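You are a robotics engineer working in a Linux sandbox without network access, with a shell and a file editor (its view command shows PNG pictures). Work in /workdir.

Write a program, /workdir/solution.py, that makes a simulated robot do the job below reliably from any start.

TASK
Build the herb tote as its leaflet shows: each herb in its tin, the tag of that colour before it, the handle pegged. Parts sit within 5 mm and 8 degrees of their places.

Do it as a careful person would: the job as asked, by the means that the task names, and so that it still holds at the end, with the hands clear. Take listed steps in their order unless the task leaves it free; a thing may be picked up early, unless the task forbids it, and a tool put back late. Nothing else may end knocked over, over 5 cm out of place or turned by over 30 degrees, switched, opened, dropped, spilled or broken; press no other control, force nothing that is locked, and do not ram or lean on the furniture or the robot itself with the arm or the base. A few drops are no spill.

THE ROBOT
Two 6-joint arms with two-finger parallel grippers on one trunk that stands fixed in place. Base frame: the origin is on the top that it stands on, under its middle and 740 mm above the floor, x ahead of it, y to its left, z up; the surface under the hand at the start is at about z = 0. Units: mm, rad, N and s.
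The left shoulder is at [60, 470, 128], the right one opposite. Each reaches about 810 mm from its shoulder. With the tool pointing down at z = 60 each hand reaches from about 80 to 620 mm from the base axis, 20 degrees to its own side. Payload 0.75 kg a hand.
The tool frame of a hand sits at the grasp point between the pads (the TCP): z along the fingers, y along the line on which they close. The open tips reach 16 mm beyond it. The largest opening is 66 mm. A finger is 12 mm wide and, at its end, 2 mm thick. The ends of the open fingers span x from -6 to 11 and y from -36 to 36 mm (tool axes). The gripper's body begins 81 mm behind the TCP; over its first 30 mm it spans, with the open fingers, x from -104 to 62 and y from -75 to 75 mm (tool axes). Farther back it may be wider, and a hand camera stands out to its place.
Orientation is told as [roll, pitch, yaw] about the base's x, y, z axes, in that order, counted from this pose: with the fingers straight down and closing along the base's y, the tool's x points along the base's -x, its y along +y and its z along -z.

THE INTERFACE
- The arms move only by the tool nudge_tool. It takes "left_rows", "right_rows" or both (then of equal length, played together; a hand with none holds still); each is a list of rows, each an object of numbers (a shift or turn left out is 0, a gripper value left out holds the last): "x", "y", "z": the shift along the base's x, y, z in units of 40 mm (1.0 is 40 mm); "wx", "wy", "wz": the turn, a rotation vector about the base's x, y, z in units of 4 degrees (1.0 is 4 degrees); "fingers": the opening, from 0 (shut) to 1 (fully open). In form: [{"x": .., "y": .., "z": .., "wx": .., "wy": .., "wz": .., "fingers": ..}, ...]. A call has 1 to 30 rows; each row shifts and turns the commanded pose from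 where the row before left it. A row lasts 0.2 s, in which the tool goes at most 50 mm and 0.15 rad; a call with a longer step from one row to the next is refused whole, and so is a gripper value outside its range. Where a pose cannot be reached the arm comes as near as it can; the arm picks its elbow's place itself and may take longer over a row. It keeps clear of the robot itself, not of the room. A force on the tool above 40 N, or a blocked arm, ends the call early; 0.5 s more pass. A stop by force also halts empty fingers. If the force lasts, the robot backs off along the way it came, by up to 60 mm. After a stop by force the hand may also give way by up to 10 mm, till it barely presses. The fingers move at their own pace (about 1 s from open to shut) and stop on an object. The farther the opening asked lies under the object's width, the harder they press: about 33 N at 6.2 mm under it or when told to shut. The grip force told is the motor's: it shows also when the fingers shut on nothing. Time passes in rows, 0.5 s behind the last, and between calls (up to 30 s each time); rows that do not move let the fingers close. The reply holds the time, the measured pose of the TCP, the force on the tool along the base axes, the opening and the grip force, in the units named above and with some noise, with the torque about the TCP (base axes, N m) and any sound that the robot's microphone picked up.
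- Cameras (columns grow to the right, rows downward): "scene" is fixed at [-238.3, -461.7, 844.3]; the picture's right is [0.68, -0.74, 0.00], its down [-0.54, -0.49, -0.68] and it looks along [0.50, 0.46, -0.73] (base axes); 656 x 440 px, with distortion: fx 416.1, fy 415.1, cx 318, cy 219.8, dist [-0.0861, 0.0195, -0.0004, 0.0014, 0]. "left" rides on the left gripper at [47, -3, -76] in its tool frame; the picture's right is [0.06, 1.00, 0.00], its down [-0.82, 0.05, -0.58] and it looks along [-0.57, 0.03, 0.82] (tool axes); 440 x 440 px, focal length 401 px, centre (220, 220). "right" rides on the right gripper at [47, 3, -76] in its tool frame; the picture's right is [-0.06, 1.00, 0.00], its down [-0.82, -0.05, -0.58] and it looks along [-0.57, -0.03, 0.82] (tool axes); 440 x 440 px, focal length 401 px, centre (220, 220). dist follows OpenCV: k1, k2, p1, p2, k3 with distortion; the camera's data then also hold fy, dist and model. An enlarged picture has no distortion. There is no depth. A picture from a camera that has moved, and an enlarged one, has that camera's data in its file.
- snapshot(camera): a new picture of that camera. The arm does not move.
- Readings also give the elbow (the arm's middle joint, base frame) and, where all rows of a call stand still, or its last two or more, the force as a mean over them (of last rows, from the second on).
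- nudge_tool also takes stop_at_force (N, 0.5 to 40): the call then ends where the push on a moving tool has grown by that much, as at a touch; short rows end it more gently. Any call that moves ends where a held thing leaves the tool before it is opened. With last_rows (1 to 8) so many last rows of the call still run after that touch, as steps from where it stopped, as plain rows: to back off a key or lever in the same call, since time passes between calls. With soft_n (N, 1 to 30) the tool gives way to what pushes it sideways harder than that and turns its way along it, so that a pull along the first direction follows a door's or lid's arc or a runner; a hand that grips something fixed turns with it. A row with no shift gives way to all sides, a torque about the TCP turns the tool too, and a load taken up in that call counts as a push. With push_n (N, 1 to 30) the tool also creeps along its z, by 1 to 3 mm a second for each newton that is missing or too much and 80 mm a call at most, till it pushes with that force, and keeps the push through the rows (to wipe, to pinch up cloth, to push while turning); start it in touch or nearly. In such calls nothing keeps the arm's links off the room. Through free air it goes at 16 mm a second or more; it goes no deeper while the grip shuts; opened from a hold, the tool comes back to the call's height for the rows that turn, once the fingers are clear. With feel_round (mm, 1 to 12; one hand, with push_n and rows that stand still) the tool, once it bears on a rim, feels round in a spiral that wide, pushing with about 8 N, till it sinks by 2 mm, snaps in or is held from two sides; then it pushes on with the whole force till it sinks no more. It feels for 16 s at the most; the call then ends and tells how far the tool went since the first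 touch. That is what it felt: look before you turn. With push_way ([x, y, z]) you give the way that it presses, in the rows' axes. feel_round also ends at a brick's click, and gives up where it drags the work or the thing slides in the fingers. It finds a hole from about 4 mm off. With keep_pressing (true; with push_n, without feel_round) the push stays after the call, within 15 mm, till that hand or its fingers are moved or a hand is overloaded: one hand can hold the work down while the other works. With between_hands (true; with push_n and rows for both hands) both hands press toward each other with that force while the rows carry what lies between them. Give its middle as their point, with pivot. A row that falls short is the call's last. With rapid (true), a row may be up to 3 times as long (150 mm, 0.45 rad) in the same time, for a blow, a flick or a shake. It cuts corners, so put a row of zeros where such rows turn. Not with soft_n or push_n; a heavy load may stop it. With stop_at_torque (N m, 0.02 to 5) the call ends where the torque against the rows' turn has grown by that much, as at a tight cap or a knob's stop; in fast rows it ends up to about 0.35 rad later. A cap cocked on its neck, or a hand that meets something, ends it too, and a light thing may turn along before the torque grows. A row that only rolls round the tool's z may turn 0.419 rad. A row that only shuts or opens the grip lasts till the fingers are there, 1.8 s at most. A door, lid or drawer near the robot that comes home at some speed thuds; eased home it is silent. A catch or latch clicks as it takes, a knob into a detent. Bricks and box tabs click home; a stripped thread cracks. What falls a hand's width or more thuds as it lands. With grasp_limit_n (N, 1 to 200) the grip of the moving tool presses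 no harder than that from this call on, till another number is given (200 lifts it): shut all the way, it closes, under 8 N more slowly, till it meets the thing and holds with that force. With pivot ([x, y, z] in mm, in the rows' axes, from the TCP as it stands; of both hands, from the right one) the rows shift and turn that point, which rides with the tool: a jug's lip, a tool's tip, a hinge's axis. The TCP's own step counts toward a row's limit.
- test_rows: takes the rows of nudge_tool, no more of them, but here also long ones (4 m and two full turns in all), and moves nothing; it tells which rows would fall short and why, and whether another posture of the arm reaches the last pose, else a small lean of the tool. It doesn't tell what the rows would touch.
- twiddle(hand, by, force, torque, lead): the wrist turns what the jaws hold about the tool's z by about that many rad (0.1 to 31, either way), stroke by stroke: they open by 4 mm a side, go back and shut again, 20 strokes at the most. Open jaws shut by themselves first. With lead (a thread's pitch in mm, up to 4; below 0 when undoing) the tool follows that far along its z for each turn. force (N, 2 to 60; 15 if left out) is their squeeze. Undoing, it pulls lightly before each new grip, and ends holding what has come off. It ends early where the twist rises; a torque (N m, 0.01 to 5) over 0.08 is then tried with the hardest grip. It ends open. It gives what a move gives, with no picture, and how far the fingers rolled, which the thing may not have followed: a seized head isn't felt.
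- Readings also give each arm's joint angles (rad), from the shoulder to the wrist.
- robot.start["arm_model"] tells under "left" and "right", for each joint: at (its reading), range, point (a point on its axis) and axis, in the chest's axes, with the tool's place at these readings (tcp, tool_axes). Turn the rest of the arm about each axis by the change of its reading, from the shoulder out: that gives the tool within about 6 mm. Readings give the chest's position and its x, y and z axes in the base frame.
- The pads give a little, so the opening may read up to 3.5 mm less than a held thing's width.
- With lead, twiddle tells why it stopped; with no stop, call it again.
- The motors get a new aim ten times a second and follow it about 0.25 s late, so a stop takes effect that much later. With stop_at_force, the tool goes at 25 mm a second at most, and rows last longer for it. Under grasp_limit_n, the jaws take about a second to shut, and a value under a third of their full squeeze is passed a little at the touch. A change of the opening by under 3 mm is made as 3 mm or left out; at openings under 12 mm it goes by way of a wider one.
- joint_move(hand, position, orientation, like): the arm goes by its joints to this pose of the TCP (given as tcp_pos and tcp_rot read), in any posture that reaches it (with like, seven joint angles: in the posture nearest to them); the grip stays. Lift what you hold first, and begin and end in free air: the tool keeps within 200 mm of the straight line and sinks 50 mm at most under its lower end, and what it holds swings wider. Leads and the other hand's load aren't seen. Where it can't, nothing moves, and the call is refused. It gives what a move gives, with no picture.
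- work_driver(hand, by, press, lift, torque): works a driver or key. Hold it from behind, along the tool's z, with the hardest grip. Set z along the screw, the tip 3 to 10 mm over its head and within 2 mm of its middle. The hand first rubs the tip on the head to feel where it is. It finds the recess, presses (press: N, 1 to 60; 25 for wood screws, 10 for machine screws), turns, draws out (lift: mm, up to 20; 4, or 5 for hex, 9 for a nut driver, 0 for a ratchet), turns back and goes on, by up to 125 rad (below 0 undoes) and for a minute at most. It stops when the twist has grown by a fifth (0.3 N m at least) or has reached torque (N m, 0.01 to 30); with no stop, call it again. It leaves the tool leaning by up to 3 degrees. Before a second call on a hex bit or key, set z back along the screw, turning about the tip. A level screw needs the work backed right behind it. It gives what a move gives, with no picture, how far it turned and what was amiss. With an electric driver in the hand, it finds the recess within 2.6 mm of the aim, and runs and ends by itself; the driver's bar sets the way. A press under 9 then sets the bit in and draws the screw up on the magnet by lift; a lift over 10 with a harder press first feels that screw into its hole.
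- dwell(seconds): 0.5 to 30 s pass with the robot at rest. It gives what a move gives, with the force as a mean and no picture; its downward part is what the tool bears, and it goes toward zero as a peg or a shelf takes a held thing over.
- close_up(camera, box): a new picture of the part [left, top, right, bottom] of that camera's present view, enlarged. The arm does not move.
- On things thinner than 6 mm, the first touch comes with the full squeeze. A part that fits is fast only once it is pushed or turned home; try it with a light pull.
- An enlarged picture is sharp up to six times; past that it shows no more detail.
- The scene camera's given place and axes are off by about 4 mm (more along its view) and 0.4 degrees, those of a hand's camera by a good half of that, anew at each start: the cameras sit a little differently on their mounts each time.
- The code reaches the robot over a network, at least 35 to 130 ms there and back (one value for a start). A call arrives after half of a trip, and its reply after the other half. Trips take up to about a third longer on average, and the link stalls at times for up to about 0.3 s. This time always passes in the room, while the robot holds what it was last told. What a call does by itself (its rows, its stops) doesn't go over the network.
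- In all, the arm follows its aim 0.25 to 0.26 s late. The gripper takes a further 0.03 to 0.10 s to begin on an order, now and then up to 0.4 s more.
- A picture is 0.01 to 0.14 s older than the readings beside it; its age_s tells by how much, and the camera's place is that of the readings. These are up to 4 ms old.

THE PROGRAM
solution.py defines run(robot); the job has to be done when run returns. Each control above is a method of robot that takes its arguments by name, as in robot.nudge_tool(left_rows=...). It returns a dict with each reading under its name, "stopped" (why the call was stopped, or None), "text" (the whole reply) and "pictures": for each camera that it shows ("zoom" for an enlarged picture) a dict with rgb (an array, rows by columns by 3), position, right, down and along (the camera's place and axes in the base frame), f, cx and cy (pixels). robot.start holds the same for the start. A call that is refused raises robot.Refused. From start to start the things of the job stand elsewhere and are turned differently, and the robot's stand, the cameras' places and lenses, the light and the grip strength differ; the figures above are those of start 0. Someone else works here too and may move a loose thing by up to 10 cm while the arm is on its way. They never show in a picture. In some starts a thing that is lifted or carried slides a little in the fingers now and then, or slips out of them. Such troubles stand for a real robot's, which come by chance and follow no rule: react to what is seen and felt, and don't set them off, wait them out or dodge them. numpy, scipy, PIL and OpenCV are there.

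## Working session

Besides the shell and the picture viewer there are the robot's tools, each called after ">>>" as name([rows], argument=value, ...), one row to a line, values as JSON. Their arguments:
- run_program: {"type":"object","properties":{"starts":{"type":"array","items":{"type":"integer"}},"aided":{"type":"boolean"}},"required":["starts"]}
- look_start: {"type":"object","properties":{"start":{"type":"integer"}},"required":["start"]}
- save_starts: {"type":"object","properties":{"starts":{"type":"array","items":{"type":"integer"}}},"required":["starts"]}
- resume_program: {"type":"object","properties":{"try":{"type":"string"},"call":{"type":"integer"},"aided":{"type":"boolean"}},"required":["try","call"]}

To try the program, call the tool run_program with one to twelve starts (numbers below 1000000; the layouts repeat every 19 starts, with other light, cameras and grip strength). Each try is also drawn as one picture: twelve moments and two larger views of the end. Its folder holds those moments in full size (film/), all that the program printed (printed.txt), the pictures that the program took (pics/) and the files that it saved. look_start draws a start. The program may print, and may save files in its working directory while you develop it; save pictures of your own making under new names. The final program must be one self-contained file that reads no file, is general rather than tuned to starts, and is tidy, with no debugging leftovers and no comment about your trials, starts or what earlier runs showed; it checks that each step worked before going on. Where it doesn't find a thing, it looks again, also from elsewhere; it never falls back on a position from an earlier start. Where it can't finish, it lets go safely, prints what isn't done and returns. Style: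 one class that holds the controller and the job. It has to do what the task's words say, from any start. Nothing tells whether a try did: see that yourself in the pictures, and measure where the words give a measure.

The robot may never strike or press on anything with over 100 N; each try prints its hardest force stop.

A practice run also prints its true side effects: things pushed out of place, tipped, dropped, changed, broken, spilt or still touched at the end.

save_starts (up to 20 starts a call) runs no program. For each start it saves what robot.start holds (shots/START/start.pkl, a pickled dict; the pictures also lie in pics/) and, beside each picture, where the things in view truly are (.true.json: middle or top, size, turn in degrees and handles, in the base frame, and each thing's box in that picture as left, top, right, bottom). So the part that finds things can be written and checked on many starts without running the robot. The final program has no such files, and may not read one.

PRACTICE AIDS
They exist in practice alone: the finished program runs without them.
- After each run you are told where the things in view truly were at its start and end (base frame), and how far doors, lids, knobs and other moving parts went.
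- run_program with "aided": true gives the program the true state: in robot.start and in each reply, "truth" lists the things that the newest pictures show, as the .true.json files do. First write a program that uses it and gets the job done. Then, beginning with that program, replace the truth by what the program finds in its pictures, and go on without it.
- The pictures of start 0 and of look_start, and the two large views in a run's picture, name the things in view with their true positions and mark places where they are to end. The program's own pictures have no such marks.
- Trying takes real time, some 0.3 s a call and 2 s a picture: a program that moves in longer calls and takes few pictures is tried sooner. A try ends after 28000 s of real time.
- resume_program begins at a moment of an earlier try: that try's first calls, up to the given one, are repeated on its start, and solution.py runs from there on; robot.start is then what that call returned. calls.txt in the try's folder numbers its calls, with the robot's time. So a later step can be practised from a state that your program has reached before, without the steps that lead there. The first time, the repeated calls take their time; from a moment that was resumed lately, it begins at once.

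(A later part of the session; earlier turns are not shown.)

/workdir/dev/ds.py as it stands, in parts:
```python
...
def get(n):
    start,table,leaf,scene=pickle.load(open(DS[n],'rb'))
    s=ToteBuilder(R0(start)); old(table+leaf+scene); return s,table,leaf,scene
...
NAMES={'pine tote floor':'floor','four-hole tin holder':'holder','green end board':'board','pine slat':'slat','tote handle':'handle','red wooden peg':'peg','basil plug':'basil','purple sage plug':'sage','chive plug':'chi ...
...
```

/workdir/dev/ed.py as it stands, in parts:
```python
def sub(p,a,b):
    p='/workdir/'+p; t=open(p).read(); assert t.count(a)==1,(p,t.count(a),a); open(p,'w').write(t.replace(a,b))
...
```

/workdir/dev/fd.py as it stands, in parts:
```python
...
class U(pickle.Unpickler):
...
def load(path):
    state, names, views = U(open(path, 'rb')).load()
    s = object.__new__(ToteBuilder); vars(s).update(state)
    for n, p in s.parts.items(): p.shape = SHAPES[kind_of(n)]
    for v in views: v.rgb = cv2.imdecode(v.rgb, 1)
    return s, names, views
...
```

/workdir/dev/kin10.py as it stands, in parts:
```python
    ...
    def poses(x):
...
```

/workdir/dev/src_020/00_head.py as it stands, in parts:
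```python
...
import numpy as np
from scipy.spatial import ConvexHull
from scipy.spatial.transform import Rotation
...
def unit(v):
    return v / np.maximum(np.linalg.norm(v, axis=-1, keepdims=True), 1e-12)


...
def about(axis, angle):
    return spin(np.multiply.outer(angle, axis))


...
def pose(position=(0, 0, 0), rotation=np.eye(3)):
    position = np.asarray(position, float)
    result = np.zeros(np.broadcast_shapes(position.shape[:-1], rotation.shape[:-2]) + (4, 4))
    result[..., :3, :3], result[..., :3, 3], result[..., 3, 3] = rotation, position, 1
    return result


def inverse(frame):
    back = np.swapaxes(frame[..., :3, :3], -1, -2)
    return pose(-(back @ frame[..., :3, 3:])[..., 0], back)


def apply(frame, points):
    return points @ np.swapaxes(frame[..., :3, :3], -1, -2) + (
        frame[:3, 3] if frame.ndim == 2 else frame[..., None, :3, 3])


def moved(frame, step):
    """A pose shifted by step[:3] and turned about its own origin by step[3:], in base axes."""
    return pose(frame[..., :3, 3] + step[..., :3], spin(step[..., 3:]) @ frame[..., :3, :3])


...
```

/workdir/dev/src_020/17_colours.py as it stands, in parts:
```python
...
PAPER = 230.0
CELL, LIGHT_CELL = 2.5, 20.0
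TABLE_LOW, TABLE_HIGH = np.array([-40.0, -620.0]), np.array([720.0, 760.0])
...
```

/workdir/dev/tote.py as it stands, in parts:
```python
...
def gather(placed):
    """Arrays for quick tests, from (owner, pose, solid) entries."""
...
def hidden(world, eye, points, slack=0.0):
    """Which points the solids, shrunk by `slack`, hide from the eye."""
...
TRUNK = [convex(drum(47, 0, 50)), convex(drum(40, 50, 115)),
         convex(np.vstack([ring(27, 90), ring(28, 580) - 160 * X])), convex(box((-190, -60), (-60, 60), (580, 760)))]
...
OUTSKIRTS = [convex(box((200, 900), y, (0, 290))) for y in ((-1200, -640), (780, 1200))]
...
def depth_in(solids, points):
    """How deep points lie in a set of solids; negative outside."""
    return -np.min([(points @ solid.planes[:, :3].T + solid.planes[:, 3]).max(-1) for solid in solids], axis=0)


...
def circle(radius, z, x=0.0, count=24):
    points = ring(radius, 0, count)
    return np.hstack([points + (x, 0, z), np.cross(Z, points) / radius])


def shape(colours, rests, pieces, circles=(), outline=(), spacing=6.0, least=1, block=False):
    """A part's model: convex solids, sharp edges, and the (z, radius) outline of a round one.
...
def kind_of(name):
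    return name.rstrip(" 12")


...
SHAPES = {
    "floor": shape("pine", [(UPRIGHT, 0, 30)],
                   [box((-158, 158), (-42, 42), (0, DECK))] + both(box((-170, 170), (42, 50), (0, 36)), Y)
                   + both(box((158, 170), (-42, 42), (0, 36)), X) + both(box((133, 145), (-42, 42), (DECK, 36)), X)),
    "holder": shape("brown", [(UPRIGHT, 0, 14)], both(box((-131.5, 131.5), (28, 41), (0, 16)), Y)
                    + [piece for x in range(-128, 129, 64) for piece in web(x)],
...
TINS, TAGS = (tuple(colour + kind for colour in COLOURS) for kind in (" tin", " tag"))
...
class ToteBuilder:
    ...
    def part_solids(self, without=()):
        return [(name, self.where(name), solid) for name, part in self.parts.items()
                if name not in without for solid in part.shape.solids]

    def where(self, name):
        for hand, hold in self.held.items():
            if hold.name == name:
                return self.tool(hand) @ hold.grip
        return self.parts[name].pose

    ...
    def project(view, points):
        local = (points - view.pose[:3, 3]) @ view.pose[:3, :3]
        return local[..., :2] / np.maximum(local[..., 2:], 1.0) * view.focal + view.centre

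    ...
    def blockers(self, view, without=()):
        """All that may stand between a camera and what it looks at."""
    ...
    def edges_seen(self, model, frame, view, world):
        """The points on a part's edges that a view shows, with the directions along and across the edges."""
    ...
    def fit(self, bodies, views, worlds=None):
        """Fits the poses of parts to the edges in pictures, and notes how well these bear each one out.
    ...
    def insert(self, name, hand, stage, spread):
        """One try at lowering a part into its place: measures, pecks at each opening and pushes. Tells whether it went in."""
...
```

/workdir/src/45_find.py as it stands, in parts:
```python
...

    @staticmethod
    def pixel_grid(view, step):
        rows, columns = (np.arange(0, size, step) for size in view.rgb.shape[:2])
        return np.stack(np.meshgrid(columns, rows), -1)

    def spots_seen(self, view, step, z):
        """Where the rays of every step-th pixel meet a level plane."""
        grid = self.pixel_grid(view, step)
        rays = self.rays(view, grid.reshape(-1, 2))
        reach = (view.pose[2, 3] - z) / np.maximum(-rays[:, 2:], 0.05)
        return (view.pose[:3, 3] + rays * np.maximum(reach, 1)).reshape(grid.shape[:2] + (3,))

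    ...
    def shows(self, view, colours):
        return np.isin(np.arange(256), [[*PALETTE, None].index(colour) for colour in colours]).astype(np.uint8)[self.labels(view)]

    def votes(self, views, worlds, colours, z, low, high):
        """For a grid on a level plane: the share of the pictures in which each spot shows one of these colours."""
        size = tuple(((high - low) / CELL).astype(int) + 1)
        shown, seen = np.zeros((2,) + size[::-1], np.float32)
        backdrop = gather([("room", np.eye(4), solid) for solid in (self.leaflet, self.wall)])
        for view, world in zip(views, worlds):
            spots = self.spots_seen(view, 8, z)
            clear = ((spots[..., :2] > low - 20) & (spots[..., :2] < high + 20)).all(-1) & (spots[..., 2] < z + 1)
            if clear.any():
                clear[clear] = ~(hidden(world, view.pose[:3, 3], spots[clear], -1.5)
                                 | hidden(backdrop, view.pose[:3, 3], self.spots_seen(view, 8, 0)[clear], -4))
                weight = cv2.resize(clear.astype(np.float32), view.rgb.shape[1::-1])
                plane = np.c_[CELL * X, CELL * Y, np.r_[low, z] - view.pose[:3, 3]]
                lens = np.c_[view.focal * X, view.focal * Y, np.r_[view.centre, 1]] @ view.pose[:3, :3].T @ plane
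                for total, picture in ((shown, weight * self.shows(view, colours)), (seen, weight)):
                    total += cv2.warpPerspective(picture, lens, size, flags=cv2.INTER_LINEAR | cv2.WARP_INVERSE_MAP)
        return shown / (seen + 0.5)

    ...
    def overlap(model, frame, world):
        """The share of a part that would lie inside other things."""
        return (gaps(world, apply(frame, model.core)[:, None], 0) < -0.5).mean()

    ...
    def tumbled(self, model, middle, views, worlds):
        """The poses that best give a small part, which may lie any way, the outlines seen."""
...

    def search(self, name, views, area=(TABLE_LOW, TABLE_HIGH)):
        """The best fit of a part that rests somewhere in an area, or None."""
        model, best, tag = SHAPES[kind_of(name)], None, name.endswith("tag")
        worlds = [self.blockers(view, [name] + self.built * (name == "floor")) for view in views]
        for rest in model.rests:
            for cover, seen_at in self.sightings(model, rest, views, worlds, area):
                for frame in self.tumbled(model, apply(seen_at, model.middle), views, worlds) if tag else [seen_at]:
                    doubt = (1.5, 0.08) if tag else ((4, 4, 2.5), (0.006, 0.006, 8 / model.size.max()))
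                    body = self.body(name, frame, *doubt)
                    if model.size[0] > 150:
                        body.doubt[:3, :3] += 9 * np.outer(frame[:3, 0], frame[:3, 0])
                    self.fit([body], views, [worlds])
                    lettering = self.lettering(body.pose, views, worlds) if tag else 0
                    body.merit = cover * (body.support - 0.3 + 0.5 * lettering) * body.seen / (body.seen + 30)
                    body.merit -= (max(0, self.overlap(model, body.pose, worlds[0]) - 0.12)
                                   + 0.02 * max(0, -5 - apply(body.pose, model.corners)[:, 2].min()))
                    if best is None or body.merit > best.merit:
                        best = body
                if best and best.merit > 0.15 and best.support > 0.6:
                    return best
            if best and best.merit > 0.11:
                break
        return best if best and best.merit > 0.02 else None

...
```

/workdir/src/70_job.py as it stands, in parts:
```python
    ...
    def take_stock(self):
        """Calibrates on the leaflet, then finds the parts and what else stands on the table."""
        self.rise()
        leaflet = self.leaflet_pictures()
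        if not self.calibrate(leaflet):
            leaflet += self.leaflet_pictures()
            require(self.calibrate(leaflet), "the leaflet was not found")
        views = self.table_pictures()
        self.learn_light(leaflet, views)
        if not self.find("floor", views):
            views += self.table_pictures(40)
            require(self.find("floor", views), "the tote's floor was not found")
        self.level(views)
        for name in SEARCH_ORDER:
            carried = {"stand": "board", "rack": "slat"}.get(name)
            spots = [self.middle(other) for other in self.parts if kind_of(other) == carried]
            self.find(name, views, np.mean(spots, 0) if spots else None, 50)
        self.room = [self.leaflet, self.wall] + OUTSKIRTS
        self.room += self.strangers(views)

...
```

>>> run_program(starts=[19,21,22,24,27,29,31,33,34,36], aided=true)

```text
start 19: the program ran to its end; ended at 1341 s after 530 calls; force stops 0; side effects: none; picture: runs/026_start19/film.png
truly, at the start (base frame, mm): pine tote floor middle [254.0, 60.0, 18.0], turned -92.0 degrees; four-hole tin holder middle [219.0, 385.0, 8.0], turned -90.0 degrees; green end board middle [443.0, 459.0, 115.0], turned -83.0 degrees; pine slat middle [372.0, 6.0, 22.0], turned -92.0 degrees; pink herb tag middle [344.0, 569.0, 9.0], turned 72.0 degrees; green end board middle [451.0, 395.0, 115.0], turned -83.0 degrees; pine slat middle [412.0, 5.0, 22.0], turned -92.0 degrees; chive plug middle [402.0, -223.0, 74.0], turned -104.0 degrees; basil plug middle [281.0, -380.0, 63.0], turned 11.0 degrees; blue herb tin middle [370.0, -388.0, 40.0], turned -127.0 degrees; tote handle middle [452.0, 3.0, 26.0], turned -92.0 degrees; blue herb tag middle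 [273.0, 345.0, 15.0], turned 94.0 degrees; red wooden peg middle [554.0, 412.0, 20.0], turned 171.0 degrees; purple sage plug middle [321.0, -272.0, 66.0], turned -7.0 degrees; red wooden peg middle [55.0, 311.0, 20.0], turned -72.0 degrees; yellow herb tin middle [601.0, -251.0, 40.0], turned -100.0 degrees
truly, at the end (base frame, mm): pine tote floor middle [254.0, 60.0, 18.0], turned -92.0 degrees; four-hole tin holder middle [223.0, 374.0, 8.0], turned -89.0 degrees; green end board middle [441.0, 427.0, 115.0], turned -86.0 degrees; pine slat middle [372.0, 6.0, 22.0], turned -92.0 degrees; pink herb tag middle [344.0, 569.0, 9.0], turned 72.0 degrees; green end board middle [394.0, -3.0, 45.0], turned -1.0 degrees; pine slat middle [400.0, 18.0, 23.0], turned -92.0 degrees; chive plug middle [402.0, -223.0, 74.0], turned -104.0 degrees; basil plug middle [280.0, -380.0, 63.0], turned 11.0 degrees; blue herb tin middle [380.0, -398.0, 40.0], turned -156.0 degrees; tote handle middle [337.0, 27.0, 7.0], turned -92.0 degrees; blue herb tag middle [277.0, 353.0, 10.0], turned 85.0 degrees; red wooden peg middle [677.0, 449.0, 7.0], turned 108.0 degrees; purple sage plug middle [321.0, -272.0, 66.0], turned -7.0 degrees; red wooden peg middle [55.0, 311.0, 20.0], turned -72.0 degrees; yellow herb tin middle [601.0, -251.0, 40.0], turned -100.0 degrees
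ok 530

start 21: the program ran to its end; ended at 1344 s after 537 calls; force stops 0; side effects: ht tag1 on the floor; ht end1 is still touched; picture: runs/026_start21/film.png
truly, at the start (base frame, mm): pine tote floor middle [284.0, 0.0, 18.0], turned -90.0 degrees; four-hole tin holder middle [183.0, 273.0, 8.0], turned -180.0 degrees; green end board middle [469.0, 410.0, 115.0], turned -90.0 degrees; pine slat middle [397.0, -18.0, 22.0], turned -88.0 degrees; pink herb tag middle [583.0, 461.0, 9.0], turned -97.0 degrees; green end board middle [469.0, 345.0, 115.0], turned -90.0 degrees; pine slat middle [437.0, -17.0, 22.0], turned -88.0 degrees; chive plug middle [521.0, -257.0, 74.0], turned 26.0 degrees; basil plug middle [399.0, -301.0, 63.0], turned 112.0 degrees; blue herb tin middle [255.0, -416.0, 40.0], turned -52.0 degrees; tote handle middle [477.0, -15.0, 26.0], turned -88.0 degrees; blue herb tag middle [232.0, 388.0, 9.0], turned -51.0 degrees; red wooden peg middle [490.0, 203.0, 20.0], turned 35.0 degrees; purple sage plug middle [82.0, -110.0, 66.0], turned -125.0 degrees; red wooden peg middle [360.0, 142.0, 20.0], turned 36.0 degrees; yellow herb tin middle [137.0, 64.0, 40.0], turned 42.0 degrees
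truly, at the end (base frame, mm): pine tote floor middle [282.0, 0.0, 18.0], turned -90.0 degrees; four-hole tin holder middle [185.0, 266.0, 8.0], turned 179.0 degrees; green end board middle [476.0, 376.0, 115.0], turned -92.0 degrees; pine slat middle [397.0, -18.0, 22.0], turned -89.0 degrees; green end board middle [68.0, -45.0, 26.0], turned -38.0 degrees; pine slat middle [423.0, -12.0, 36.0], turned -88.0 degrees; chive plug middle [521.0, -257.0, 74.0], turned 26.0 degrees; basil plug middle [399.0, -301.0, 63.0], turned 112.0 degrees; blue herb tin middle [255.0, -416.0, 40.0], turned -52.0 degrees; tote handle middle [345.0, -58.0, 9.0], turned -92.0 degrees; blue herb tag middle [232.0, 388.0, 9.0], turned -51.0 degrees; red wooden peg middle [490.0, 203.0, 20.0], turned 35.0 degrees; purple sage plug middle [265.0, -6.0, 51.0], turned 153.0 degrees; red wooden peg middle [369.0, 122.0, 7.0], turned -7.0 degrees; yellow herb tin middle [286.0, -78.0, 41.0], turned 22.0 degrees; pink herb tin middle [162.0, -269.0, 40.0], turned -136.0 degrees
ok 537

start 22: the program ran to its end; ended at 1335 s after 518 calls; force stops 0; side effects: none; picture: runs/026_start22/film.png
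truly, at the start (base frame, mm): pine tote floor middle [233.0, 4.0, 18.0], turned 65.0 degrees; four-hole tin holder middle [248.0, 367.0, 8.0], turned 89.0 degrees; green end board middle [468.0, 402.0, 115.0], turned -92.0 degrees; pine slat middle [404.0, 3.0, 22.0], turned -92.0 degrees; pink herb tag middle [300.0, 200.0, 8.0], turned -175.0 degrees; green end board middle [466.0, 337.0, 115.0], turned -92.0 degrees; pine slat middle [444.0, 2.0, 22.0], turned -92.0 degrees; chive plug middle [538.0, -368.0, 74.0], turned 31.0 degrees; basil plug middle [192.0, -357.0, 63.0], turned 90.0 degrees; blue herb tin middle [385.0, -231.0, 40.0], turned 151.0 degrees; tote handle middle [484.0, 1.0, 26.0], turned -92.0 degrees; blue herb tag middle [165.0, 291.0, 9.0], turned -10.0 degrees; red wooden peg middle [679.0, 323.0, 20.0], turned -57.0 degrees; purple sage plug middle [520.0, -273.0, 66.0], turned -87.0 degrees; red wooden peg middle [668.0, 260.0, 20.0], turned 108.0 degrees; yellow herb tin middle [315.0, -497.0, 40.0], turned -106.0 degrees
truly, at the end (base frame, mm): pine tote floor middle [233.0, 4.0, 18.0], turned 65.0 degrees; four-hole tin holder middle [301.0, 274.0, 28.0], turned 91.0 degrees; green end board middle [468.0, 402.0, 115.0], turned -92.0 degrees; pine slat middle [404.0, 3.0, 22.0], turned -92.0 degrees; pink herb tag middle [300.0, 200.0, 8.0], turned -175.0 degrees; green end board middle [387.0, 375.0, 39.0], turned 0.0 degrees; pine slat middle [444.0, 2.0, 22.0], turned -92.0 degrees; chive plug middle [608.0, -284.0, 22.0], turned -34.0 degrees; basil plug middle [192.0, -357.0, 63.0], turned 90.0 degrees; blue herb tin middle [385.0, -231.0, 40.0], turned 151.0 degrees; tote handle middle [460.0, 9.0, 26.0], turned -92.0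 degrees; blue herb tag middle [165.0, 291.0, 9.0], turned -10.0 degrees; red wooden peg middle [586.0, 163.0, 10.0], turned -16.0 degrees; purple sage plug middle [520.0, -273.0, 66.0], turned -87.0 degrees; red wooden peg middle [668.0, 260.0, 20.0], turned 108.0 degrees; yellow herb tin middle [313.0, -498.0, 40.0], turned -106.0 degrees
ok 518

start 24: the program ran to its end; ended at 1341 s after 542 calls; force stops 0; side effects: none; picture: runs/026_start24/film.png
truly, at the start (base frame, mm): pine tote floor middle [299.0, 104.0, 18.0], turned -93.0 degrees; four-hole tin holder middle [269.0, 435.0, 8.0], turned -90.0 degrees; green end board middle [469.0, 510.0, 115.0], turned -90.0 degrees; pine slat middle [403.0, 103.0, 22.0], turned -94.0 degrees; pink herb tag middle [319.0, 579.0, 10.0], turned 147.0 degrees; green end board middle [469.0, 445.0, 115.0], turned -90.0 degrees; pine slat middle [443.0, 100.0, 22.0], turned -94.0 degrees; chive plug middle [366.0, -320.0, 74.0], turned -147.0 degrees; basil plug middle [73.0, -60.0, 63.0], turned -94.0 degrees; blue herb tin middle [244.0, -135.0, 40.0], turned -50.0 degrees; tote handle middle [483.0, 97.0, 26.0], turned -94.0 degrees; blue herb tag middle [200.0, 327.0, 8.0], turned -103.0 degrees; red wooden peg middle [429.0, 574.0, 20.0], turned 114.0 degrees; red wooden peg middle [493.0, 314.0, 20.0], turned 168.0 degrees; yellow herb tin middle [107.0, -166.0, 40.0], turned -180.0 degrees; pink herb tin middle [266.0, -326.0, 40.0], turned -93.0 degrees
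truly, at the end (base frame, mm): pine tote floor middle [299.0, 104.0, 18.0], turned -93.0 degrees; four-hole tin holder middle [269.0, 431.0, 8.0], turned -87.0 degrees; green end board middle [469.0, 519.0, 115.0], turned -90.0 degrees; pine slat middle [377.0, 117.0, 31.0], turned -94.0 degrees; pink herb tag middle [322.0, 560.0, 10.0], turned -110.0 degrees; green end board middle [434.0, 394.0, 32.0], turned 177.0 degrees; pine slat middle [443.0, 100.0, 22.0], turned -94.0 degrees; chive plug middle [366.0, -320.0, 74.0], turned -147.0 degrees; basil plug middle [74.0, -60.0, 63.0], turned -85.0 degrees; blue herb tin middle [262.0, -148.0, 27.0], turned -21.0 degrees; tote handle middle [372.0, 120.0, 7.0], turned -94.0 degrees; blue herb tag middle [165.0, 334.0, 8.0], turned -171.0 degrees; red wooden peg middle [476.0, 558.0, 20.0], turned 87.0 degrees; purple sage plug middle [521.0, -186.0, 66.0], turned -43.0 degrees; red wooden peg middle [541.0, 349.0, 7.0], turned -44.0 degrees; yellow herb tin middle [107.0, -166.0, 40.0], turned -180.0 degrees
ok 542

start 27: the program ran to its end; ended at 1308 s after 512 calls; force stops 0; side effects: none; picture: runs/026_start27/film.png
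truly, at the start (base frame, mm): pine tote floor middle [195.0, 14.0, 18.0], turned 122.0 degrees; four-hole tin holder middle [256.0, 340.0, 8.0], turned -91.0 degrees; green end board middle [469.0, 410.0, 115.0], turned -90.0 degrees; pine slat middle [364.0, -5.0, 22.0], turned -88.0 degrees; pink herb tag middle [584.0, 386.0, 9.0], turned -3.0 degrees; green end board middle [469.0, 345.0, 115.0], turned -90.0 degrees; pine slat middle [404.0, -4.0, 22.0], turned -88.0 degrees; chive plug middle [417.0, -391.0, 74.0], turned 101.0 degrees; basil plug middle [314.0, -507.0, 63.0], turned -39.0 degrees; blue herb tin middle [139.0, -316.0, 40.0], turned -23.0 degrees; tote handle middle [444.0, -2.0, 26.0], turned -88.0 degrees; blue herb tag middle [379.0, 504.0, 9.0], turned 75.0 degrees; red wooden peg middle [577.0, 239.0, 20.0], turned -52.0 degrees; purple sage plug middle [570.0, -305.0, 66.0], turned -160.0 degrees; red wooden peg middle [174.0, 248.0, 20.0], turned -63.0 degrees; yellow herb tin middle [257.0, -331.0, 40.0], turned -39.0 degrees
truly, at the end (base frame, mm): pine tote floor middle [194.0, 14.0, 18.0], turned 122.0 degrees; four-hole tin holder middle [255.0, 342.0, 8.0], turned -91.0 degrees; green end board middle [469.0, 410.0, 115.0], turned -90.0 degrees; pine slat middle [366.0, -5.0, 22.0], turned -87.0 degrees; pink herb tag middle [584.0, 386.0, 9.0], turned -3.0 degrees; green end board middle [405.0, -2.0, 35.0], turned -177.0 degrees; pine slat middle [331.0, -20.0, 13.0], turned -82.0 degrees; chive plug middle [417.0, -391.0, 74.0], turned 101.0 degrees; basil plug middle [314.0, -507.0, 63.0], turned -39.0 degrees; blue herb tin middle [168.0, -368.0, 26.0], turned 73.0 degrees; tote handle middle [231.0, 6.0, 45.0],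 turned -104.0 degrees; blue herb tag middle [379.0, 504.0, 9.0], turned 75.0 degrees; red wooden peg middle [577.0, 239.0, 20.0], turned -52.0 degrees; purple sage plug middle [570.0, -305.0, 66.0], turned -160.0 degrees; red wooden peg middle [174.0, 231.0, 7.0], turned 3.0 degrees; yellow herb tin middle [263.0, -331.0, 40.0], turned -42.0 degrees
ok 512

start 29: the program ran to its end; ended at 1274 s after 518 calls; force stops 0; side effects: none; picture: runs/026_start29/film.png
truly, at the start (base frame, mm): pine tote floor middle [284.0, 0.0, 18.0], turned -90.0 degrees; four-hole tin holder middle [272.0, 377.0, 8.0], turned -91.0 degrees; green end board middle [475.0, 411.0, 115.0], turned -87.0 degrees; pine slat middle [409.0, -15.0, 22.0], turned -86.0 degrees; pink herb tag middle [509.0, 475.0, 9.0], turned -149.0 degrees; green end board middle [478.0, 346.0, 115.0], turned -87.0 degrees; pine slat middle [449.0, -12.0, 22.0], turned -86.0 degrees; chive plug middle [560.0, -365.0, 74.0], turned -76.0 degrees; basil plug middle [356.0, -457.0, 63.0], turned -123.0 degrees; blue herb tin middle [58.0, -285.0, 40.0], turned 65.0 degrees; tote handle middle [489.0, -10.0, 26.0], turned -86.0 degrees; blue herb tag middle [253.0, 409.0, 12.0], turned 89.0 degrees; red wooden peg middle [612.0, 298.0, 20.0], turned -34.0 degrees; purple sage plug middle [455.0, -238.0, 66.0], turned -173.0 degrees; red wooden peg middle [288.0, 204.0, 20.0], turned -49.0 degrees; yellow herb tin middle [131.0, -92.0, 40.0], turned 150.0 degrees
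truly, at the end (base frame, mm): pine tote floor middle [284.0, 0.0, 18.0], turned -90.0 degrees; four-hole tin holder middle [273.0, 376.0, 8.0], turned -90.0 degrees; green end board middle [475.0, 411.0, 115.0], turned -87.0 degrees; pine slat middle [410.0, -15.0, 22.0], turned -86.0 degrees; pink herb tag middle [512.0, 470.0, 9.0], turned -150.0 degrees; green end board middle [308.0, -31.0, 133.0], turned -88.0 degrees; pine slat middle [449.0, -12.0, 22.0], turned -86.0 degrees; chive plug middle [560.0, -365.0, 74.0], turned -76.0 degrees; basil plug middle [356.0, -457.0, 63.0], turned -123.0 degrees; blue herb tin middle [58.0, -285.0, 40.0], turned 65.0 degrees; tote handle middle [429.0, -2.0, 26.0], turned -86.0 degrees; blue herb tag middle [262.0, 410.0, 15.0], turned 89.0 degrees; red wooden peg middle [612.0, 298.0, 20.0], turned -34.0 degrees; purple sage plug middle [363.0, -255.0, 22.0], turned -169.0 degrees; red wooden peg middle [319.0, 97.0, 34.0], turned -62.0 degrees; yellow herb tin middle [289.0, -66.0, 54.0], turned 138.0 degrees
ok 518

start 31: the program ran to its end; ended at 1405 s after 548 calls; force stops 0; side effects: none; picture: runs/026_start31/film.png
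truly, at the start (base frame, mm): pine tote floor middle [206.0, 26.0, 18.0], turned 124.0 degrees; four-hole tin holder middle [109.0, 280.0, 8.0], turned -170.0 degrees; green end board middle [462.0, 397.0, 115.0], turned -89.0 degrees; pine slat middle [390.0, -11.0, 22.0], turned -89.0 degrees; pink herb tag middle [223.0, 420.0, 9.0], turned -10.0 degrees; green end board middle [464.0, 332.0, 115.0], turned -89.0 degrees; pine slat middle [430.0, -11.0, 22.0], turned -89.0 degrees; chive plug middle [478.0, -333.0, 74.0], turned -168.0 degrees; basil plug middle [376.0, -328.0, 63.0], turned -57.0 degrees; blue herb tin middle [288.0, -331.0, 40.0], turned 86.0 degrees; tote handle middle [470.0, -10.0, 26.0], turned -89.0 degrees; blue herb tag middle [430.0, 481.0, 9.0], turned 119.0 degrees; red wooden peg middle [274.0, 482.0, 20.0], turned -131.0 degrees; purple sage plug middle [414.0, -238.0, 66.0], turned -100.0 degrees; red wooden peg middle [578.0, 263.0, 20.0], turned -9.0 degrees; yellow herb tin middle [310.0, -226.0, 40.0], turned 100.0 degrees
truly, at the end (base frame, mm): pine tote floor middle [206.0, 26.0, 18.0], turned 124.0 degrees; four-hole tin holder middle [115.0, 262.0, 8.0], turned -170.0 degrees; green end board middle [462.0, 397.0, 115.0], turned -89.0 degrees; pine slat middle [391.0, -12.0, 22.0], turned -89.0 degrees; pink herb tag middle [223.0, 420.0, 9.0], turned -10.0 degrees; green end board middle [143.0, -131.0, 26.0], turned 34.0 degrees; pine slat middle [432.0, -8.0, 22.0], turned -89.0 degrees; chive plug middle [478.0, -333.0, 74.0], turned -168.0 degrees; basil plug middle [376.0, -328.0, 63.0], turned -57.0 degrees; blue herb tin middle [346.0, -373.0, 27.0], turned 65.0 degrees; tote handle middle [332.0, -4.0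, 9.0], turned -77.0 degrees; blue herb tag middle [430.0, 481.0, 9.0], turned 119.0 degrees; red wooden peg middle [301.0, 468.0, 20.0], turned -174.0 degrees; purple sage plug middle [414.0, -238.0, 66.0], turned -100.0 degrees; red wooden peg middle [578.0, 263.0, 20.0], turned -9.0 degrees; pink herb tin middle [200.0, -202.0, 40.0], turned -15.0 degrees
ok 548

start 33: the program ran to its end; ended at 1380 s after 540 calls; force stops 0; side effects: none; picture: runs/026_start33/film.png
truly, at the start (base frame, mm): pine tote floor middle [279.0, 101.0, 18.0], turned -90.0 degrees; four-hole tin holder middle [269.0, 435.0, 8.0], turned -90.0 degrees; green end board middle [468.0, 508.0, 115.0], turned -93.0 degrees; pine slat middle [407.0, 94.0, 22.0], turned -98.0 degrees; pink herb tag middle [322.0, 325.0, 15.0], turned 89.0 degrees; green end board middle [464.0, 443.0, 115.0], turned -93.0 degrees; pine slat middle [447.0, 88.0, 22.0], turned -98.0 degrees; chive plug middle [79.0, -183.0, 74.0], turned -3.0 degrees; basil plug middle [396.0, -289.0, 63.0], turned -136.0 degrees; blue herb tin middle [526.0, -252.0, 40.0], turned 59.0 degrees; tote handle middle [486.0, 82.0, 26.0], turned -98.0 degrees; blue herb tag middle [206.0, 535.0, 10.0], turned -22.0 degrees; red wooden peg middle [473.0, 543.0, 24.0], turned -129.0 degrees; purple sage plug middle [488.0, -152.0, 66.0], turned 63.0 degrees; red wooden peg middle [478.0, 576.0, 20.0], turned 168.0 degrees; yellow herb tin middle [328.0, -144.0, 40.0], turned 2.0 degrees
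truly, at the end (base frame, mm): pine tote floor middle [279.0, 101.0, 18.0], turned -90.0 degrees; four-hole tin holder middle [269.0, 436.0, 8.0], turned -93.0 degrees; green end board middle [114.0, 138.0, 6.0], turned 72.0 degrees; pine slat middle [379.0, -203.0, 22.0], turned -92.0 degrees; pink herb tag middle [322.0, 319.0, 15.0], turned 89.0 degrees; green end board middle [396.0, 65.0, 115.0], turned -90.0 degrees; pine slat middle [345.0, -185.0, 18.0], turned -92.0 degrees; chive plug middle [79.0, -183.0, 74.0], turned -3.0 degrees; basil plug middle [400.0, -289.0, 63.0], turned -137.0 degrees; blue herb tin middle [526.0, -252.0, 40.0], turned 59.0 degrees; blue herb tag middle [178.0, 548.0, 8.0], turned -176.0 degrees; red wooden peg middle [488.0, 571.0, 20.0], turned 82.0 degrees; purple sage plug middle [266.0, -196.0, 22.0], turned 34.0 degrees; yellow herb tin middle [352.0, -395.0, 40.0], turned 36.0 degrees; pink herb tin middle [134.0, 3.0, 40.0], turned -139.0 degrees; yellow herb tag middle [158.0, 251.0, 9.0], turned 72.0 degrees
ok 540

start 34: the program ran to its end; ended at 1309 s after 527 calls; force stops 0; side effects: ht tin2 on the floor; picture: runs/026_start34/film.png
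truly, at the start (base frame, mm): pine tote floor middle [234.0, 50.0, 18.0], turned -90.0 degrees; four-hole tin holder middle [71.0, 223.0, 8.0], turned -118.0 degrees; green end board middle [407.0, 433.0, 115.0], turned -87.0 degrees; pine slat middle [373.0, 37.0, 22.0], turned -92.0 degrees; pink herb tag middle [333.0, 524.0, 9.0], turned -120.0 degrees; green end board middle [410.0, 368.0, 115.0], turned -87.0 degrees; pine slat middle [412.0, 36.0, 22.0], turned -92.0 degrees; chive plug middle [387.0, -213.0, 74.0], turned -148.0 degrees; basil plug middle [395.0, -335.0, 63.0], turned -109.0 degrees; blue herb tin middle [295.0, -439.0, 40.0], turned 11.0 degrees; tote handle middle [455.0, -36.0, 26.0], turned -88.0 degrees; blue herb tag middle [275.0, 382.0, 21.0], turned -132.0 degrees; red wooden peg middle [536.0, 350.0, 20.0], turned -18.0 degrees; purple sage plug middle [143.0, -115.0, 66.0], turned 83.0 degrees; red wooden peg middle [201.0, 287.0, 20.0], turned -143.0 degrees; yellow herb tin middle [32.0, -149.0, 40.0], turned 92.0 degrees
truly, at the end (base frame, mm): pine tote floor middle [234.0, 50.0, 18.0], turned -90.0 degrees; four-hole tin holder middle [70.0, 222.0, 8.0], turned -118.0 degrees; green end board middle [590.0, 431.0, 45.0], turned -90.0 degrees; pine slat middle [373.0, 37.0, 22.0], turned -92.0 degrees; pink herb tag middle [333.0, 524.0, 9.0], turned -120.0 degrees; green end board middle [410.0, 368.0, 115.0], turned -86.0 degrees; pine slat middle [274.0, 39.0, 40.0], turned -93.0 degrees; chive plug middle [385.0, -230.0, 74.0], turned -115.0 degrees; basil plug middle [395.0, -335.0, 63.0], turned -109.0 degrees; blue herb tin middle [295.0, -439.0, 40.0], turned 11.0 degrees; tote handle middle [455.0, -37.0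, 26.0], turned -88.0 degrees; blue herb tag middle [275.0, 382.0, 21.0], turned -132.0 degrees; red wooden peg middle [525.0, 273.0, 7.0], turned -8.0 degrees; purple sage plug middle [143.0, -115.0, 66.0], turned 83.0 degrees; red wooden peg middle [202.0, 287.0, 20.0], turned -129.0 degrees; pink herb tin middle [209.0, -188.0, 40.0], turned 73.0 degrees
ok 527

start 36: the program ran to its end; ended at 1400 s after 550 calls; force stops 0; side effects: none; picture: runs/026_start36/film.png
truly, at the start (base frame, mm): pine tote floor middle [297.0, 15.0, 18.0], turned -93.0 degrees; four-hole tin holder middle [272.0, 338.0, 8.0], turned -88.0 degrees; green end board middle [469.0, 410.0, 115.0], turned -90.0 degrees; pine slat middle [404.0, -9.0, 22.0], turned -90.0 degrees; pink herb tag middle [585.0, 348.0, 9.0], turned -30.0 degrees; green end board middle [469.0, 345.0, 115.0], turned -90.0 degrees; pine slat middle [444.0, -9.0, 22.0], turned -90.0 degrees; chive plug middle [120.0, -218.0, 74.0], turned 29.0 degrees; basil plug middle [301.0, -416.0, 63.0], turned -115.0 degrees; blue herb tin middle [379.0, -382.0, 40.0], turned 5.0 degrees; tote handle middle [484.0, -9.0, 26.0], turned -90.0 degrees; blue herb tag middle [165.0, 158.0, 9.0], turned 73.0 degrees; red wooden peg middle [437.0, 205.0, 20.0], turned -117.0 degrees; red wooden peg middle [354.0, 500.0, 20.0], turned -25.0 degrees; yellow herb tin middle [136.0, -315.0, 40.0], turned 39.0 degrees; pink herb tin middle [462.0, -341.0, 40.0], turned 89.0 degrees
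truly, at the end (base frame, mm): pine tote floor middle [297.0, 15.0, 18.0], turned -93.0 degrees; four-hole tin holder middle [283.0, 324.0, 8.0], turned -88.0 degrees; green end board middle [469.0, 410.0, 115.0], turned -90.0 degrees; pine slat middle [404.0, -9.0, 22.0], turned -90.0 degrees; pink herb tag middle [585.0, 348.0, 9.0], turned -30.0 degrees; green end board middle [145.0, 27.0, 49.0], turned -103.0 degrees; pine slat middle [318.0, -16.0, 53.0], turned -91.0 degrees; chive plug middle [120.0, -218.0, 74.0], turned 29.0 degrees; basil plug middle [218.0, -377.0, 23.0], turned -116.0 degrees; blue herb tin middle [379.0, -383.0, 40.0], turned 5.0 degrees; tote handle middle [297.0, 14.0, 43.0], turned -91.0 degrees; blue herb tag middle [171.0, 157.0, 8.0], turned 70.0 degrees; red wooden peg middle [416.0, 154.0, 7.0], turned -163.0 degrees; purple sage plug middle [278.0, -218.0, 66.0], turned -141.0 degrees; red wooden peg middle [354.0, 500.0, 20.0], turned -25.0 degrees; yellow herb tin middle [136.0, -315.0, 40.0], turned 39.0 degrees
ok 550
```

```bash
cd /workdir; ls runs/026_start*/dumps | grep -c pkl; du -sh runs/026_start19; df -h /workdir | tail -1; for s in 19 21 33; do grep -E "DROP|find|TROUBLE|not dropped" runs/026_start$s/log.txt | awk '$1>135' | sed -E 's/^ *[0-9]+ +[0-9]+ +//; s/ +/ /g' | paste -sd'|' | cut -c1-900; done; cat dev/fd.py | head -30; cat dev/mont.py
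```

```text
87
62M	runs/026_start19
/dev/vda        252G   14G   68G  17% /
DROP peg 1 [553.8 415.4 61.3]|find peg 1 = False|find white tag = True|DROP white tag [168.7 244.6 49.9]|find white tag = True|DROP handle [449. 7.3 61.7]|find handle = True|DROP slat 2 [411.9 9.3 62.5]|find slat 2 = False|DROP parsley [ 310.9 -182.5 101.9]|find parsley = True|DROP white tin [ 98.9 -319.7 82.1]|find white tin = True|DROP blue tin [ 368.2 -385.2 82. ]|find blue tin = True|DROP board 1 [450.7 399.4 115.3]|DROP board 1 [301. 24.7 187.6]|find board 1 = False|DROP holder [217.7 388.6 47.7]|find holder = True
DROP peg 1 [363.6 142.4 59.7]|find peg 1 = True|find pink tag = True|DROP pink tag [588.5 460.6 51. ]|find pink tag = False|DROP handle [481.8 -14.9 67.4]|find handle = True|DROP slat 2 [440.1 -17.6 62. ]|find slat 2 = True|DROP sage [284.2 53.8 233.5]|find sage = True|DROP pink tin [ 168.3 -269. 39.8]|find pink tin = True|DROP yellow tin [140.7 64.8 79. ]|find yellow tin = True|DROP board 1 [474.2 344.5 151.8]|DROP board 1 [239.6 -6.4 236.2]|find board 1 = False|DROP holder [187.2 273.8 45.9]|find holder = True
DROP peg 1 [479.6 575.9 60. ]|find peg 1 = False|find pink tag = True|DROP pink tag [322.1 324.1 53.8]|find pink tag = True|DROP handle [487.4 79.2 65.7]|find handle = True|DROP slat 2 [448.9 88.1 61.6]|find slat 2 = False|DROP sage [ 488.6 -153.3 107.6]|DROP sage [304.5 27.6 220.5]|find sage = False|DROP pink tin [135. 2.1 40.9]|find pink tin = True|find yellow tin = True|DROP yellow tin [ 340.1 -171. 82.3]|find yellow tin = True|DROP board 1 [468.3 506.9 151.9]|DROP board 1 [325.1 88.8 236.6]|find board 1 = False|DROP holder [271.4 435. 46. ]|find holder = True
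"""Offline replays of dumped measurements."""
import sys, pickle, glob, os, json, copy
sys.path.insert(0, '/workdir/dev')
import tote; from tote import *
sys.modules['solution'] = tote
np.set_printoptions(precision=1, suppress=True, linewidth=200)
class U(pickle.Unpickler):
    def find_class(s, m, n):
        try: return super().find_class(m, n)
        except Exception: return getattr(tote, n)
def load(path):
    state, names, views = U(open(path, 'rb')).load()
    s = object.__new__(ToteBuilder); vars(s).update(state)
    for n, p in s.parts.items(): p.shape = SHAPES[kind_of(n)]
    for v in views: v.rgb = cv2.imdecode(v.rgb, 1)
    return s, names, views
def from_pics(s, run, calls):
    p = sorted(glob.glob(f'/workdir/runs/{run}/pics/*zoom.png'), key=lambda f: int(os.path.basename(f).split('_')[0]))
    c = [int(l.split()[0]) for l in open(f'/workdir/runs/{run}/calls.txt') if 'close_up' in l]
    m = dict(zip(c[-len(p):], p)); pics = []
    for call, cam in calls:
        j = json.load(open(m[call][:-3] + 'json')); j['rgb'] = cv2.imread(m[call])[..., ::-1]; pics.append((cam, j))
        if cam in HANDS: s.told[cam] = s.given_pose(j) @ inverse(s.given_mount[cam]); s.read[cam] = s.motors(cam, s.told[cam])
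    return [s.view_of(cam, j) for cam, j in pics]
def overlay(s, r, path='/workdir/view/a.png'):
    ims = []
    for k, v in enumerate(r.views):
        sc = 440 / v.rgb.shape[0]; im = cv2.resize(v.rgb[..., ::-1], None, fx=sc, fy=sc); m = r.marks.view == k
        for p, a in zip((s.project(v, r.marks.points[m]) + .5) * sc, r.agreement[m]): cv2.circle(im, (int(p[0]), int(p[1])), 1, (0, 255, 0) if a > .3 else (0, 0, 255), -1)
        ims.append(im)
import cv2,sys,numpy as np
def mont(files,cols,out,scale=1.0,labels=None):
    ims=[cv2.imread(f) if isinstance(f,str) else f for f in files]
    h=max(i.shape[0] for i in ims); w=max(i.shape[1] for i in ims)
    rows=(len(ims)+cols-1)//cols
    M=np.zeros((rows*h,cols*w,3),np.uint8)
    for k,i in enumerate(ims):
        i=i.copy()
        lab=labels[k] if labels else (files[k].split('/')[-1] if isinstance(files[k],str) else str(k))
        cv2.putText(i,lab,(4,14),cv2.FONT_HERSHEY_SIMPLEX,0.45,(0,255,255),1)
        M[k//cols*h:k//cols*h+i.shape[0],k%cols*w:k%cols*w+i.shape[1]]=i
    if scale!=1: M=cv2.resize(M,None,fx=scale,fy=scale,interpolation=cv2.INTER_AREA if scale<1 else cv2.INTER_CUBIC)
    cv2.imwrite(out,M)
if __name__=='__main__':
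    mont(sys.argv[4:],int(sys.argv[2]),sys.argv[1],float(sys.argv[3]))
```

```bash
cd /workdir; cat > src/47_fallen.py <<'E'

    # ---------------------------------------------------------------- finding a part that has fallen

    def presence(self, name, views):
        """For a grid above the table: how strongly pictures tell for a part's being at each spot, or against it.

        Its colour counts for little where a known thing of like colour is, and its lack only where nothing could hide it.
        """
        colours = SHAPES[kind_of(name)].colours
        family = set(WOODS if set(WOODS).intersection(colours) else colours)
        unlike = [other for other, part in self.parts.items() if other == name or not family.intersection(part.shape.colours)]
        like = gather(self.part_solids(unlike) + [("room", np.eye(4), solid) for solid in self.room if solid not in OUTSKIRTS])
        size = tuple(((TABLE_HIGH - TABLE_LOW) / VOXEL).astype(int) + 1)
        sums = np.zeros((2, int(300 / VOXEL)) + size[::-1], np.float32)
        for view in views:
            spots, eye = self.spots_seen(view, 4, 0), view.pose[:3, 3]
            beyond = ((spots[..., :2] < TABLE_LOW) | (spots[..., :2] > TABLE_HIGH)).any(-1)
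            known, alike = (hidden(world, eye, spots.reshape(-1, 3), -2).reshape(beyond.shape) | beyond
                            for world in (self.blockers(view, [name]), like))
            known, alike = (cv2.resize(np.float32(mask), view.size, interpolation=cv2.INTER_NEAREST) for mask in (known, alike))
            signs = np.where(self.shows(view, colours), 1 - 0.7 * alike, np.maximum(known, alike) - 1)
            for level in range(min(sums.shape[1], int(eye[2] / VOXEL) - 8)):
                for total, picture in zip(sums, (signs, np.abs(signs))):
                    total[level] += self.from_above(view, picture, np.r_[TABLE_LOW, VOXEL * (level + 0.5)], VOXEL, size)
        return (sums[0] / (sums[1] + 2.5)).transpose(2, 1, 0)

    @staticmethod
    def filling(model, frames, presence):
        """How well a part fills out its presence at some poses."""
        def mean_at(points):
            spots = (apply(frames, points) - np.r_[TABLE_LOW, VOXEL / 2]) / VOXEL
            return map_coordinates(presence, np.moveaxis(spots, -1, 0), order=1, mode="nearest")

        halo = model.core + 14 * unit(np.random.default_rng(0).normal(size=model.core.shape))
        sunk = np.maximum(-apply(frames, model.corners)[..., 2].min(-1) - 1, 0)
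        return (mean_at(model.core).mean(-1) - 0.3 * np.maximum(mean_at(halo[depth_in(model.solids, halo) < -5]), 0).mean(-1)
                - 0.03 * sunk - 4e-4 * apply(frames, model.middle[None])[..., 0, 2])

    def hunches(self, model, presence):
        """A few unlike poses, each lying any way, at which a part fills out its presence."""
        spots = np.argwhere(presence > max(0.1, 0.4 * presence.max()))
        if len(spots) < 3:
            return []
        odds = presence[tuple(spots.T)].astype(float) ** 3
        ends = np.r_[TABLE_LOW, VOXEL / 2] + VOXEL * self.random.choice(spots, (4000, 12), p=odds / odds.sum())
        apart = np.linalg.norm(ends - ends[:, :1], axis=-1)
        first, second = ends[:, 0], ends[np.arange(4000), np.where(apart < model.size.max(), apart, 0).argmax(1)]
        along = unit(second - first + self.random.normal(size=(4000, 3)))
        across = unit(np.cross(along, self.random.normal(size=(4000, 3))))
        axes = np.roll(np.stack([along, across, np.cross(along, across)], -1), model.size.argmax(), -1)
        frames, steps = pose((first + second) / 2, axes), self.likely_steps(model)
        for shake in (2, 1.5, 1, 0.7, 0.4, 0):
            frames = frames[np.argsort(-self.filling(model, frames @ pose(-model.middle), presence))[:1500]]
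            marks = frames[:, :3, 2:3] if len(model.outline) else frames[:, :3, :3] * model.size / model.size.max()
            marks = np.c_[frames[:, :3, 3] / 15, (marks @ marks.transpose(0, 2, 1)).reshape(-1, 9) * 3]
            leaders = []
            while len(leaders) < 12 and len(frames):
                unlike = np.linalg.norm(marks - marks[0], axis=1) > 1
                leaders, frames, marks = leaders + [frames[0]], frames[unlike], marks[unlike]
            shaken = moved(np.eye(4), shake * steps * self.random.normal(size=(150, 6)) * np.linspace(0, 1, 150)[:, None])
            frames = (np.array(leaders)[:, None] @ shaken).reshape(-1, 4, 4)
        return np.array(leaders[:5]) @ pose(-model.middle)

    @staticmethod
    def likely_steps(model):
        """By how much a hunch may be off, along and about a part's own axes."""
        levers = np.sqrt(model.size @ model.size - model.size ** 2) / 2
        return np.r_[2.5 + 6 * (model.size > 200), np.minimum(5 / levers, 0.3)]

    def rummage(self, name, views):
        """The best fit of a part that may lie any way and on anything, or None."""
        model, presence, bodies = SHAPES[kind_of(name)], self.presence(name, views), []
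        worlds = [self.blockers(view, [name]) for view in views]
        frames, tag = self.hunches(model, presence), name in TAGS
        if tag and len(frames):
            frames = self.tumbled(model, apply(frames[0], model.middle), views, worlds)
        else:
            frames = [frame @ turn for frame in frames for turn in (np.eye(4), self.overturn(name))]
        for frame in frames:
            body = self.body(name, frame, 1.5, 0.08)
            if not tag:
                body.doubt = np.kron(np.eye(2), frame[:3, :3]) * self.likely_steps(model)
            self.fit([body], views, [worlds])
            body.cover = self.filling(model, body.pose, presence) + 0.1
            bodies.append(self.rated(body, views, worlds))
        return max(bodies, key=lambda body: body.merit, default=None)

    @staticmethod
    def overturn(name):
        """The turn after which a part looks nearly, but not quite, the same."""
        middle = SHAPES[kind_of(name)].middle
        return pose(middle, about(X, np.pi / 2 if name == "handle" else np.pi)) @ pose(-middle)
E
python3 - <<'E'
import sys; sys.path.insert(0,'/workdir/dev')
from ed import sub
sub('src/00_head.py','from scipy.spatial import ConvexHull','from scipy.ndimage import map_coordinates\nfrom scipy.spatial import ConvexHull')
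sub('src/17_colours.py','CELL, LIGHT_CELL = 2.5, 20.0','WOODS = ("pine", "brown")\nCELL, VOXEL, LIGHT_CELL = 2.5, 4.0, 20.0')
sub('src/45_find.py','''                plane = np.c_[CELL * X, CELL * Y, np.r_[low, z] - view.pose[:3, 3]]
                lens = np.c_[view.focal * X, view.focal * Y, np.r_[view.centre, 1]] @ view.pose[:3, :3].T @ plane
                for total, picture in ((shown, weight * self.shows(view, colours)), (seen, weight)):
                    total += cv2.warpPerspective(picture, lens, size, flags=cv2.INTER_LINEAR | cv2.WARP_INVERSE_MAP)
''','''                for total, picture in ((shown, weight * self.shows(view, colours)), (seen, weight)):
                    total += self.from_above(view, picture, np.r_[low, z], CELL, size)
''')
sub('src/45_find.py','''    def votes(self''','''    @staticmethod
    def from_above(view, picture, corner, cell, size):
        """A view's picture cast on a level grid."""
        plane = np.c_[cell * X, cell * Y, corner - view.pose[:3, 3]]
        lens = np.c_[view.focal * X, view.focal * Y, np.r_[view.centre, 1]] @ view.pose[:3, :3].T @ plane
        return cv2.warpPerspective(picture, lens, size, flags=cv2.INTER_LINEAR | cv2.WARP_INVERSE_MAP)

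    def votes(self''')
sub('src/45_find.py','''                    lettering = self.lettering(body.pose, views, worlds) if tag else 0
                    body.merit = cover * (body.support - 0.3 + 0.5 * lettering) * body.seen / (body.seen + 30)
                    body.merit -= (max(0, self.overlap(model, body.pose, worlds[0]) - 0.12)
                                   + 0.02 * max(0, -5 - apply(body.pose, model.corners)[:, 2].min()))
                    if best is None or body.merit > best.merit:
''','''                    body.cover = cover
                    if self.rated(body, views, worlds).merit > (best.merit if best else -np.inf):
''')
sub('src/45_find.py','''    def search(self''','''    def rated(self, body, views, worlds):
        """Gives a fitted body its merit: by its colour's cover, by its edges, and by how little it lies inside others."""
        lettering = self.lettering(body.pose, views, worlds) if body.name in TAGS else 0
        body.merit = max(body.cover, 0) * (body.support - 0.3 + 0.5 * lettering) * body.seen / (body.seen + 30)
        body.merit -= (max(0, self.overlap(body.model, body.pose, worlds[0]) - 0.12)
                       + 0.02 * max(0, -5 - apply(body.pose, body.model.corners)[:, 2].min()))
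        return body

    def search(self''')
sub('src/47_fallen.py','''[("room", np.eye(4), solid) for solid in self.room if solid not in OUTSKIRTS])''','''[("room", np.eye(4), solid) for solid in self.room[len(OUTSKIRTS):]])''')
sub('src/70_job.py','[self.leaflet, self.wall] + OUTSKIRTS','OUTSKIRTS + [self.leaflet, self.wall]')
E
cat dev/build.py | head -20; python3 dev/build.py
cat > dev/g1.py <<'E'
"""Offline: the search for fallen parts on dumped views. g1.py k/n [kind]"""
from fd import *
from ds import NAMES
import time
def load2(path):
    state, name, views, centre = U(open(path, 'rb')).load()
    s = object.__new__(ToteBuilder); vars(s).update(state)
    for n, p in s.parts.items(): p.shape = SHAPES[kind_of(n)]
    for v in views: v.rgb = cv2.imdecode(v.rgb, 1)
    if s.room[0].corners[:, 1].min() > -1000: s.room = s.room[2:4] + s.room[:2] + s.room[4:]
    return s, name, views, centre
def true_of(s, name):
    c = {}
    for t in s.seen_true:
        if NAMES.get(t['name'], t['name'].replace(' herb', '').replace(' plug', '')) == kind_of(name): c[tuple(np.round(np.array(t['centre']) / 5))] = t
    c = [t for t in c.values() if not any(kind_of(n) == kind_of(name) and np.linalg.norm(s.middle(n) - t['centre']) < 6 for n in s.parts)]
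    return c
def draw(s, name, P, views, text, at=None):
    m = SHAPES[kind_of(name)]; mid = apply(P, m.middle) if at is None else np.array(at); ims = []
    order = sorted(views, key=lambda v: np.linalg.norm((s.project(v, mid) - v.centre) / v.size) + 0.3 * (v.camera == 'scene'))[:2]
    for v in order:
        c = s.project(v, mid); r = 0.6 * m.size.max() * v.focal / apply(inverse(v.pose), mid)[2] + 8; k = 100 / r
        im = cv2.warpAffine(v.rgb[..., ::-1], np.array([[k, 0, 100 - k * c[0]], [0, k, 100 - k * c[1]]]), (200, 200), flags=cv2.INTER_CUBIC); im = (255 * (im / 255) ** 0.75).astype(np.uint8)
        if P is not None:
            pts = s.edges_seen(m, P, v, gather([('t', pose(-999 * Z), TRUNK[0])]))[0]
            for p in (s.project(v, pts) - c) * k + 100: cv2.circle(im, (int(p[0]), int(p[1])), 0, (255, 255, 0), -1)
        ims.append(im)
    im = np.hstack(ims); cv2.putText(im, text, (3, 12), 0, 0.4, (0, 255, 255), 1); return im
if __name__ == '__main__':
    k, n = map(int, sys.argv[1].split('/')); os.makedirs('/workdir/view/g', exist_ok=True)
    files = [f for f in sorted(glob.glob(f'/workdir/runs/{os.environ.get("RUN", "026")}_*/dumps/*.pkl'), key=lambda f: (f.split('/')[-1].split('_')[-1][:3] in ('tin', 'tag') and f.split('_')[-1] or f.split('/')[-1], f)) if len(sys.argv) < 3 or any(a in f for a in sys.argv[2:])]
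    for f in files[k::n]:
        s, name, views, centre = load2(f); t = time.time(); b = s.rummage(name, views); t = time.time() - t; T = true_of(s, name); st = f.split('start')[1].split('/')[0]
        tr = min(T, key=lambda q: np.linalg.norm(np.array(q['centre']) - (apply(b.pose, b.model.middle) if b else centre)), default=None)
        err = np.linalg.norm(tr['centre'] - apply(b.pose, b.model.middle)) if b and tr else -1
        txt = f"{st} {name} e{err:.0f} " + (f"s{b.support:.2f} c{b.cover:.2f} m{b.merit:.2f}" if b else 'None')
        print(txt, (f"z{tr['centre'][2]:.0f} t{tr['tilt']} d{np.linalg.norm((tr['centre'] - centre)[:2]):.0f}" if tr else 'unseen'), f'{t:.0f}s', flush=True)
        if b or tr: cv2.imwrite(f'/workdir/view/g/{kind_of(name).split()[-1]}_{st}_{name[0]}.png', draw(s, name, b.pose if b else None, views, txt, tr['centre'] if tr else None))
E
cd dev; export OMP_NUM_THREADS=1; (python3 g1.py 0/2 > /tmp/g0.txt 2>&1 & python3 g1.py 1/2 > /tmp/g1.txt 2>&1; wait); cat /tmp/g0.txt /tmp/g1.txt | sort -k2,3 | paste - - | column -t -s$'\t'
```

```text
import glob,sys
src=''.join(open(f).read() for f in sorted(glob.glob('/workdir/src/*.py')))
open('/workdir/dev/tote.py','w').write(src)
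if len(sys.argv)>1:
    extra='' if sys.argv[1]=='final' else open('/workdir/dev/harness.py').read()+open(f'/workdir/dev/scripts/{sys.argv[1]}.py').read().replace('ARGS',repr(sys.argv[2:]))
    open('/workdir/solution.py','w').write(src+extra)bash: column: command not found
```

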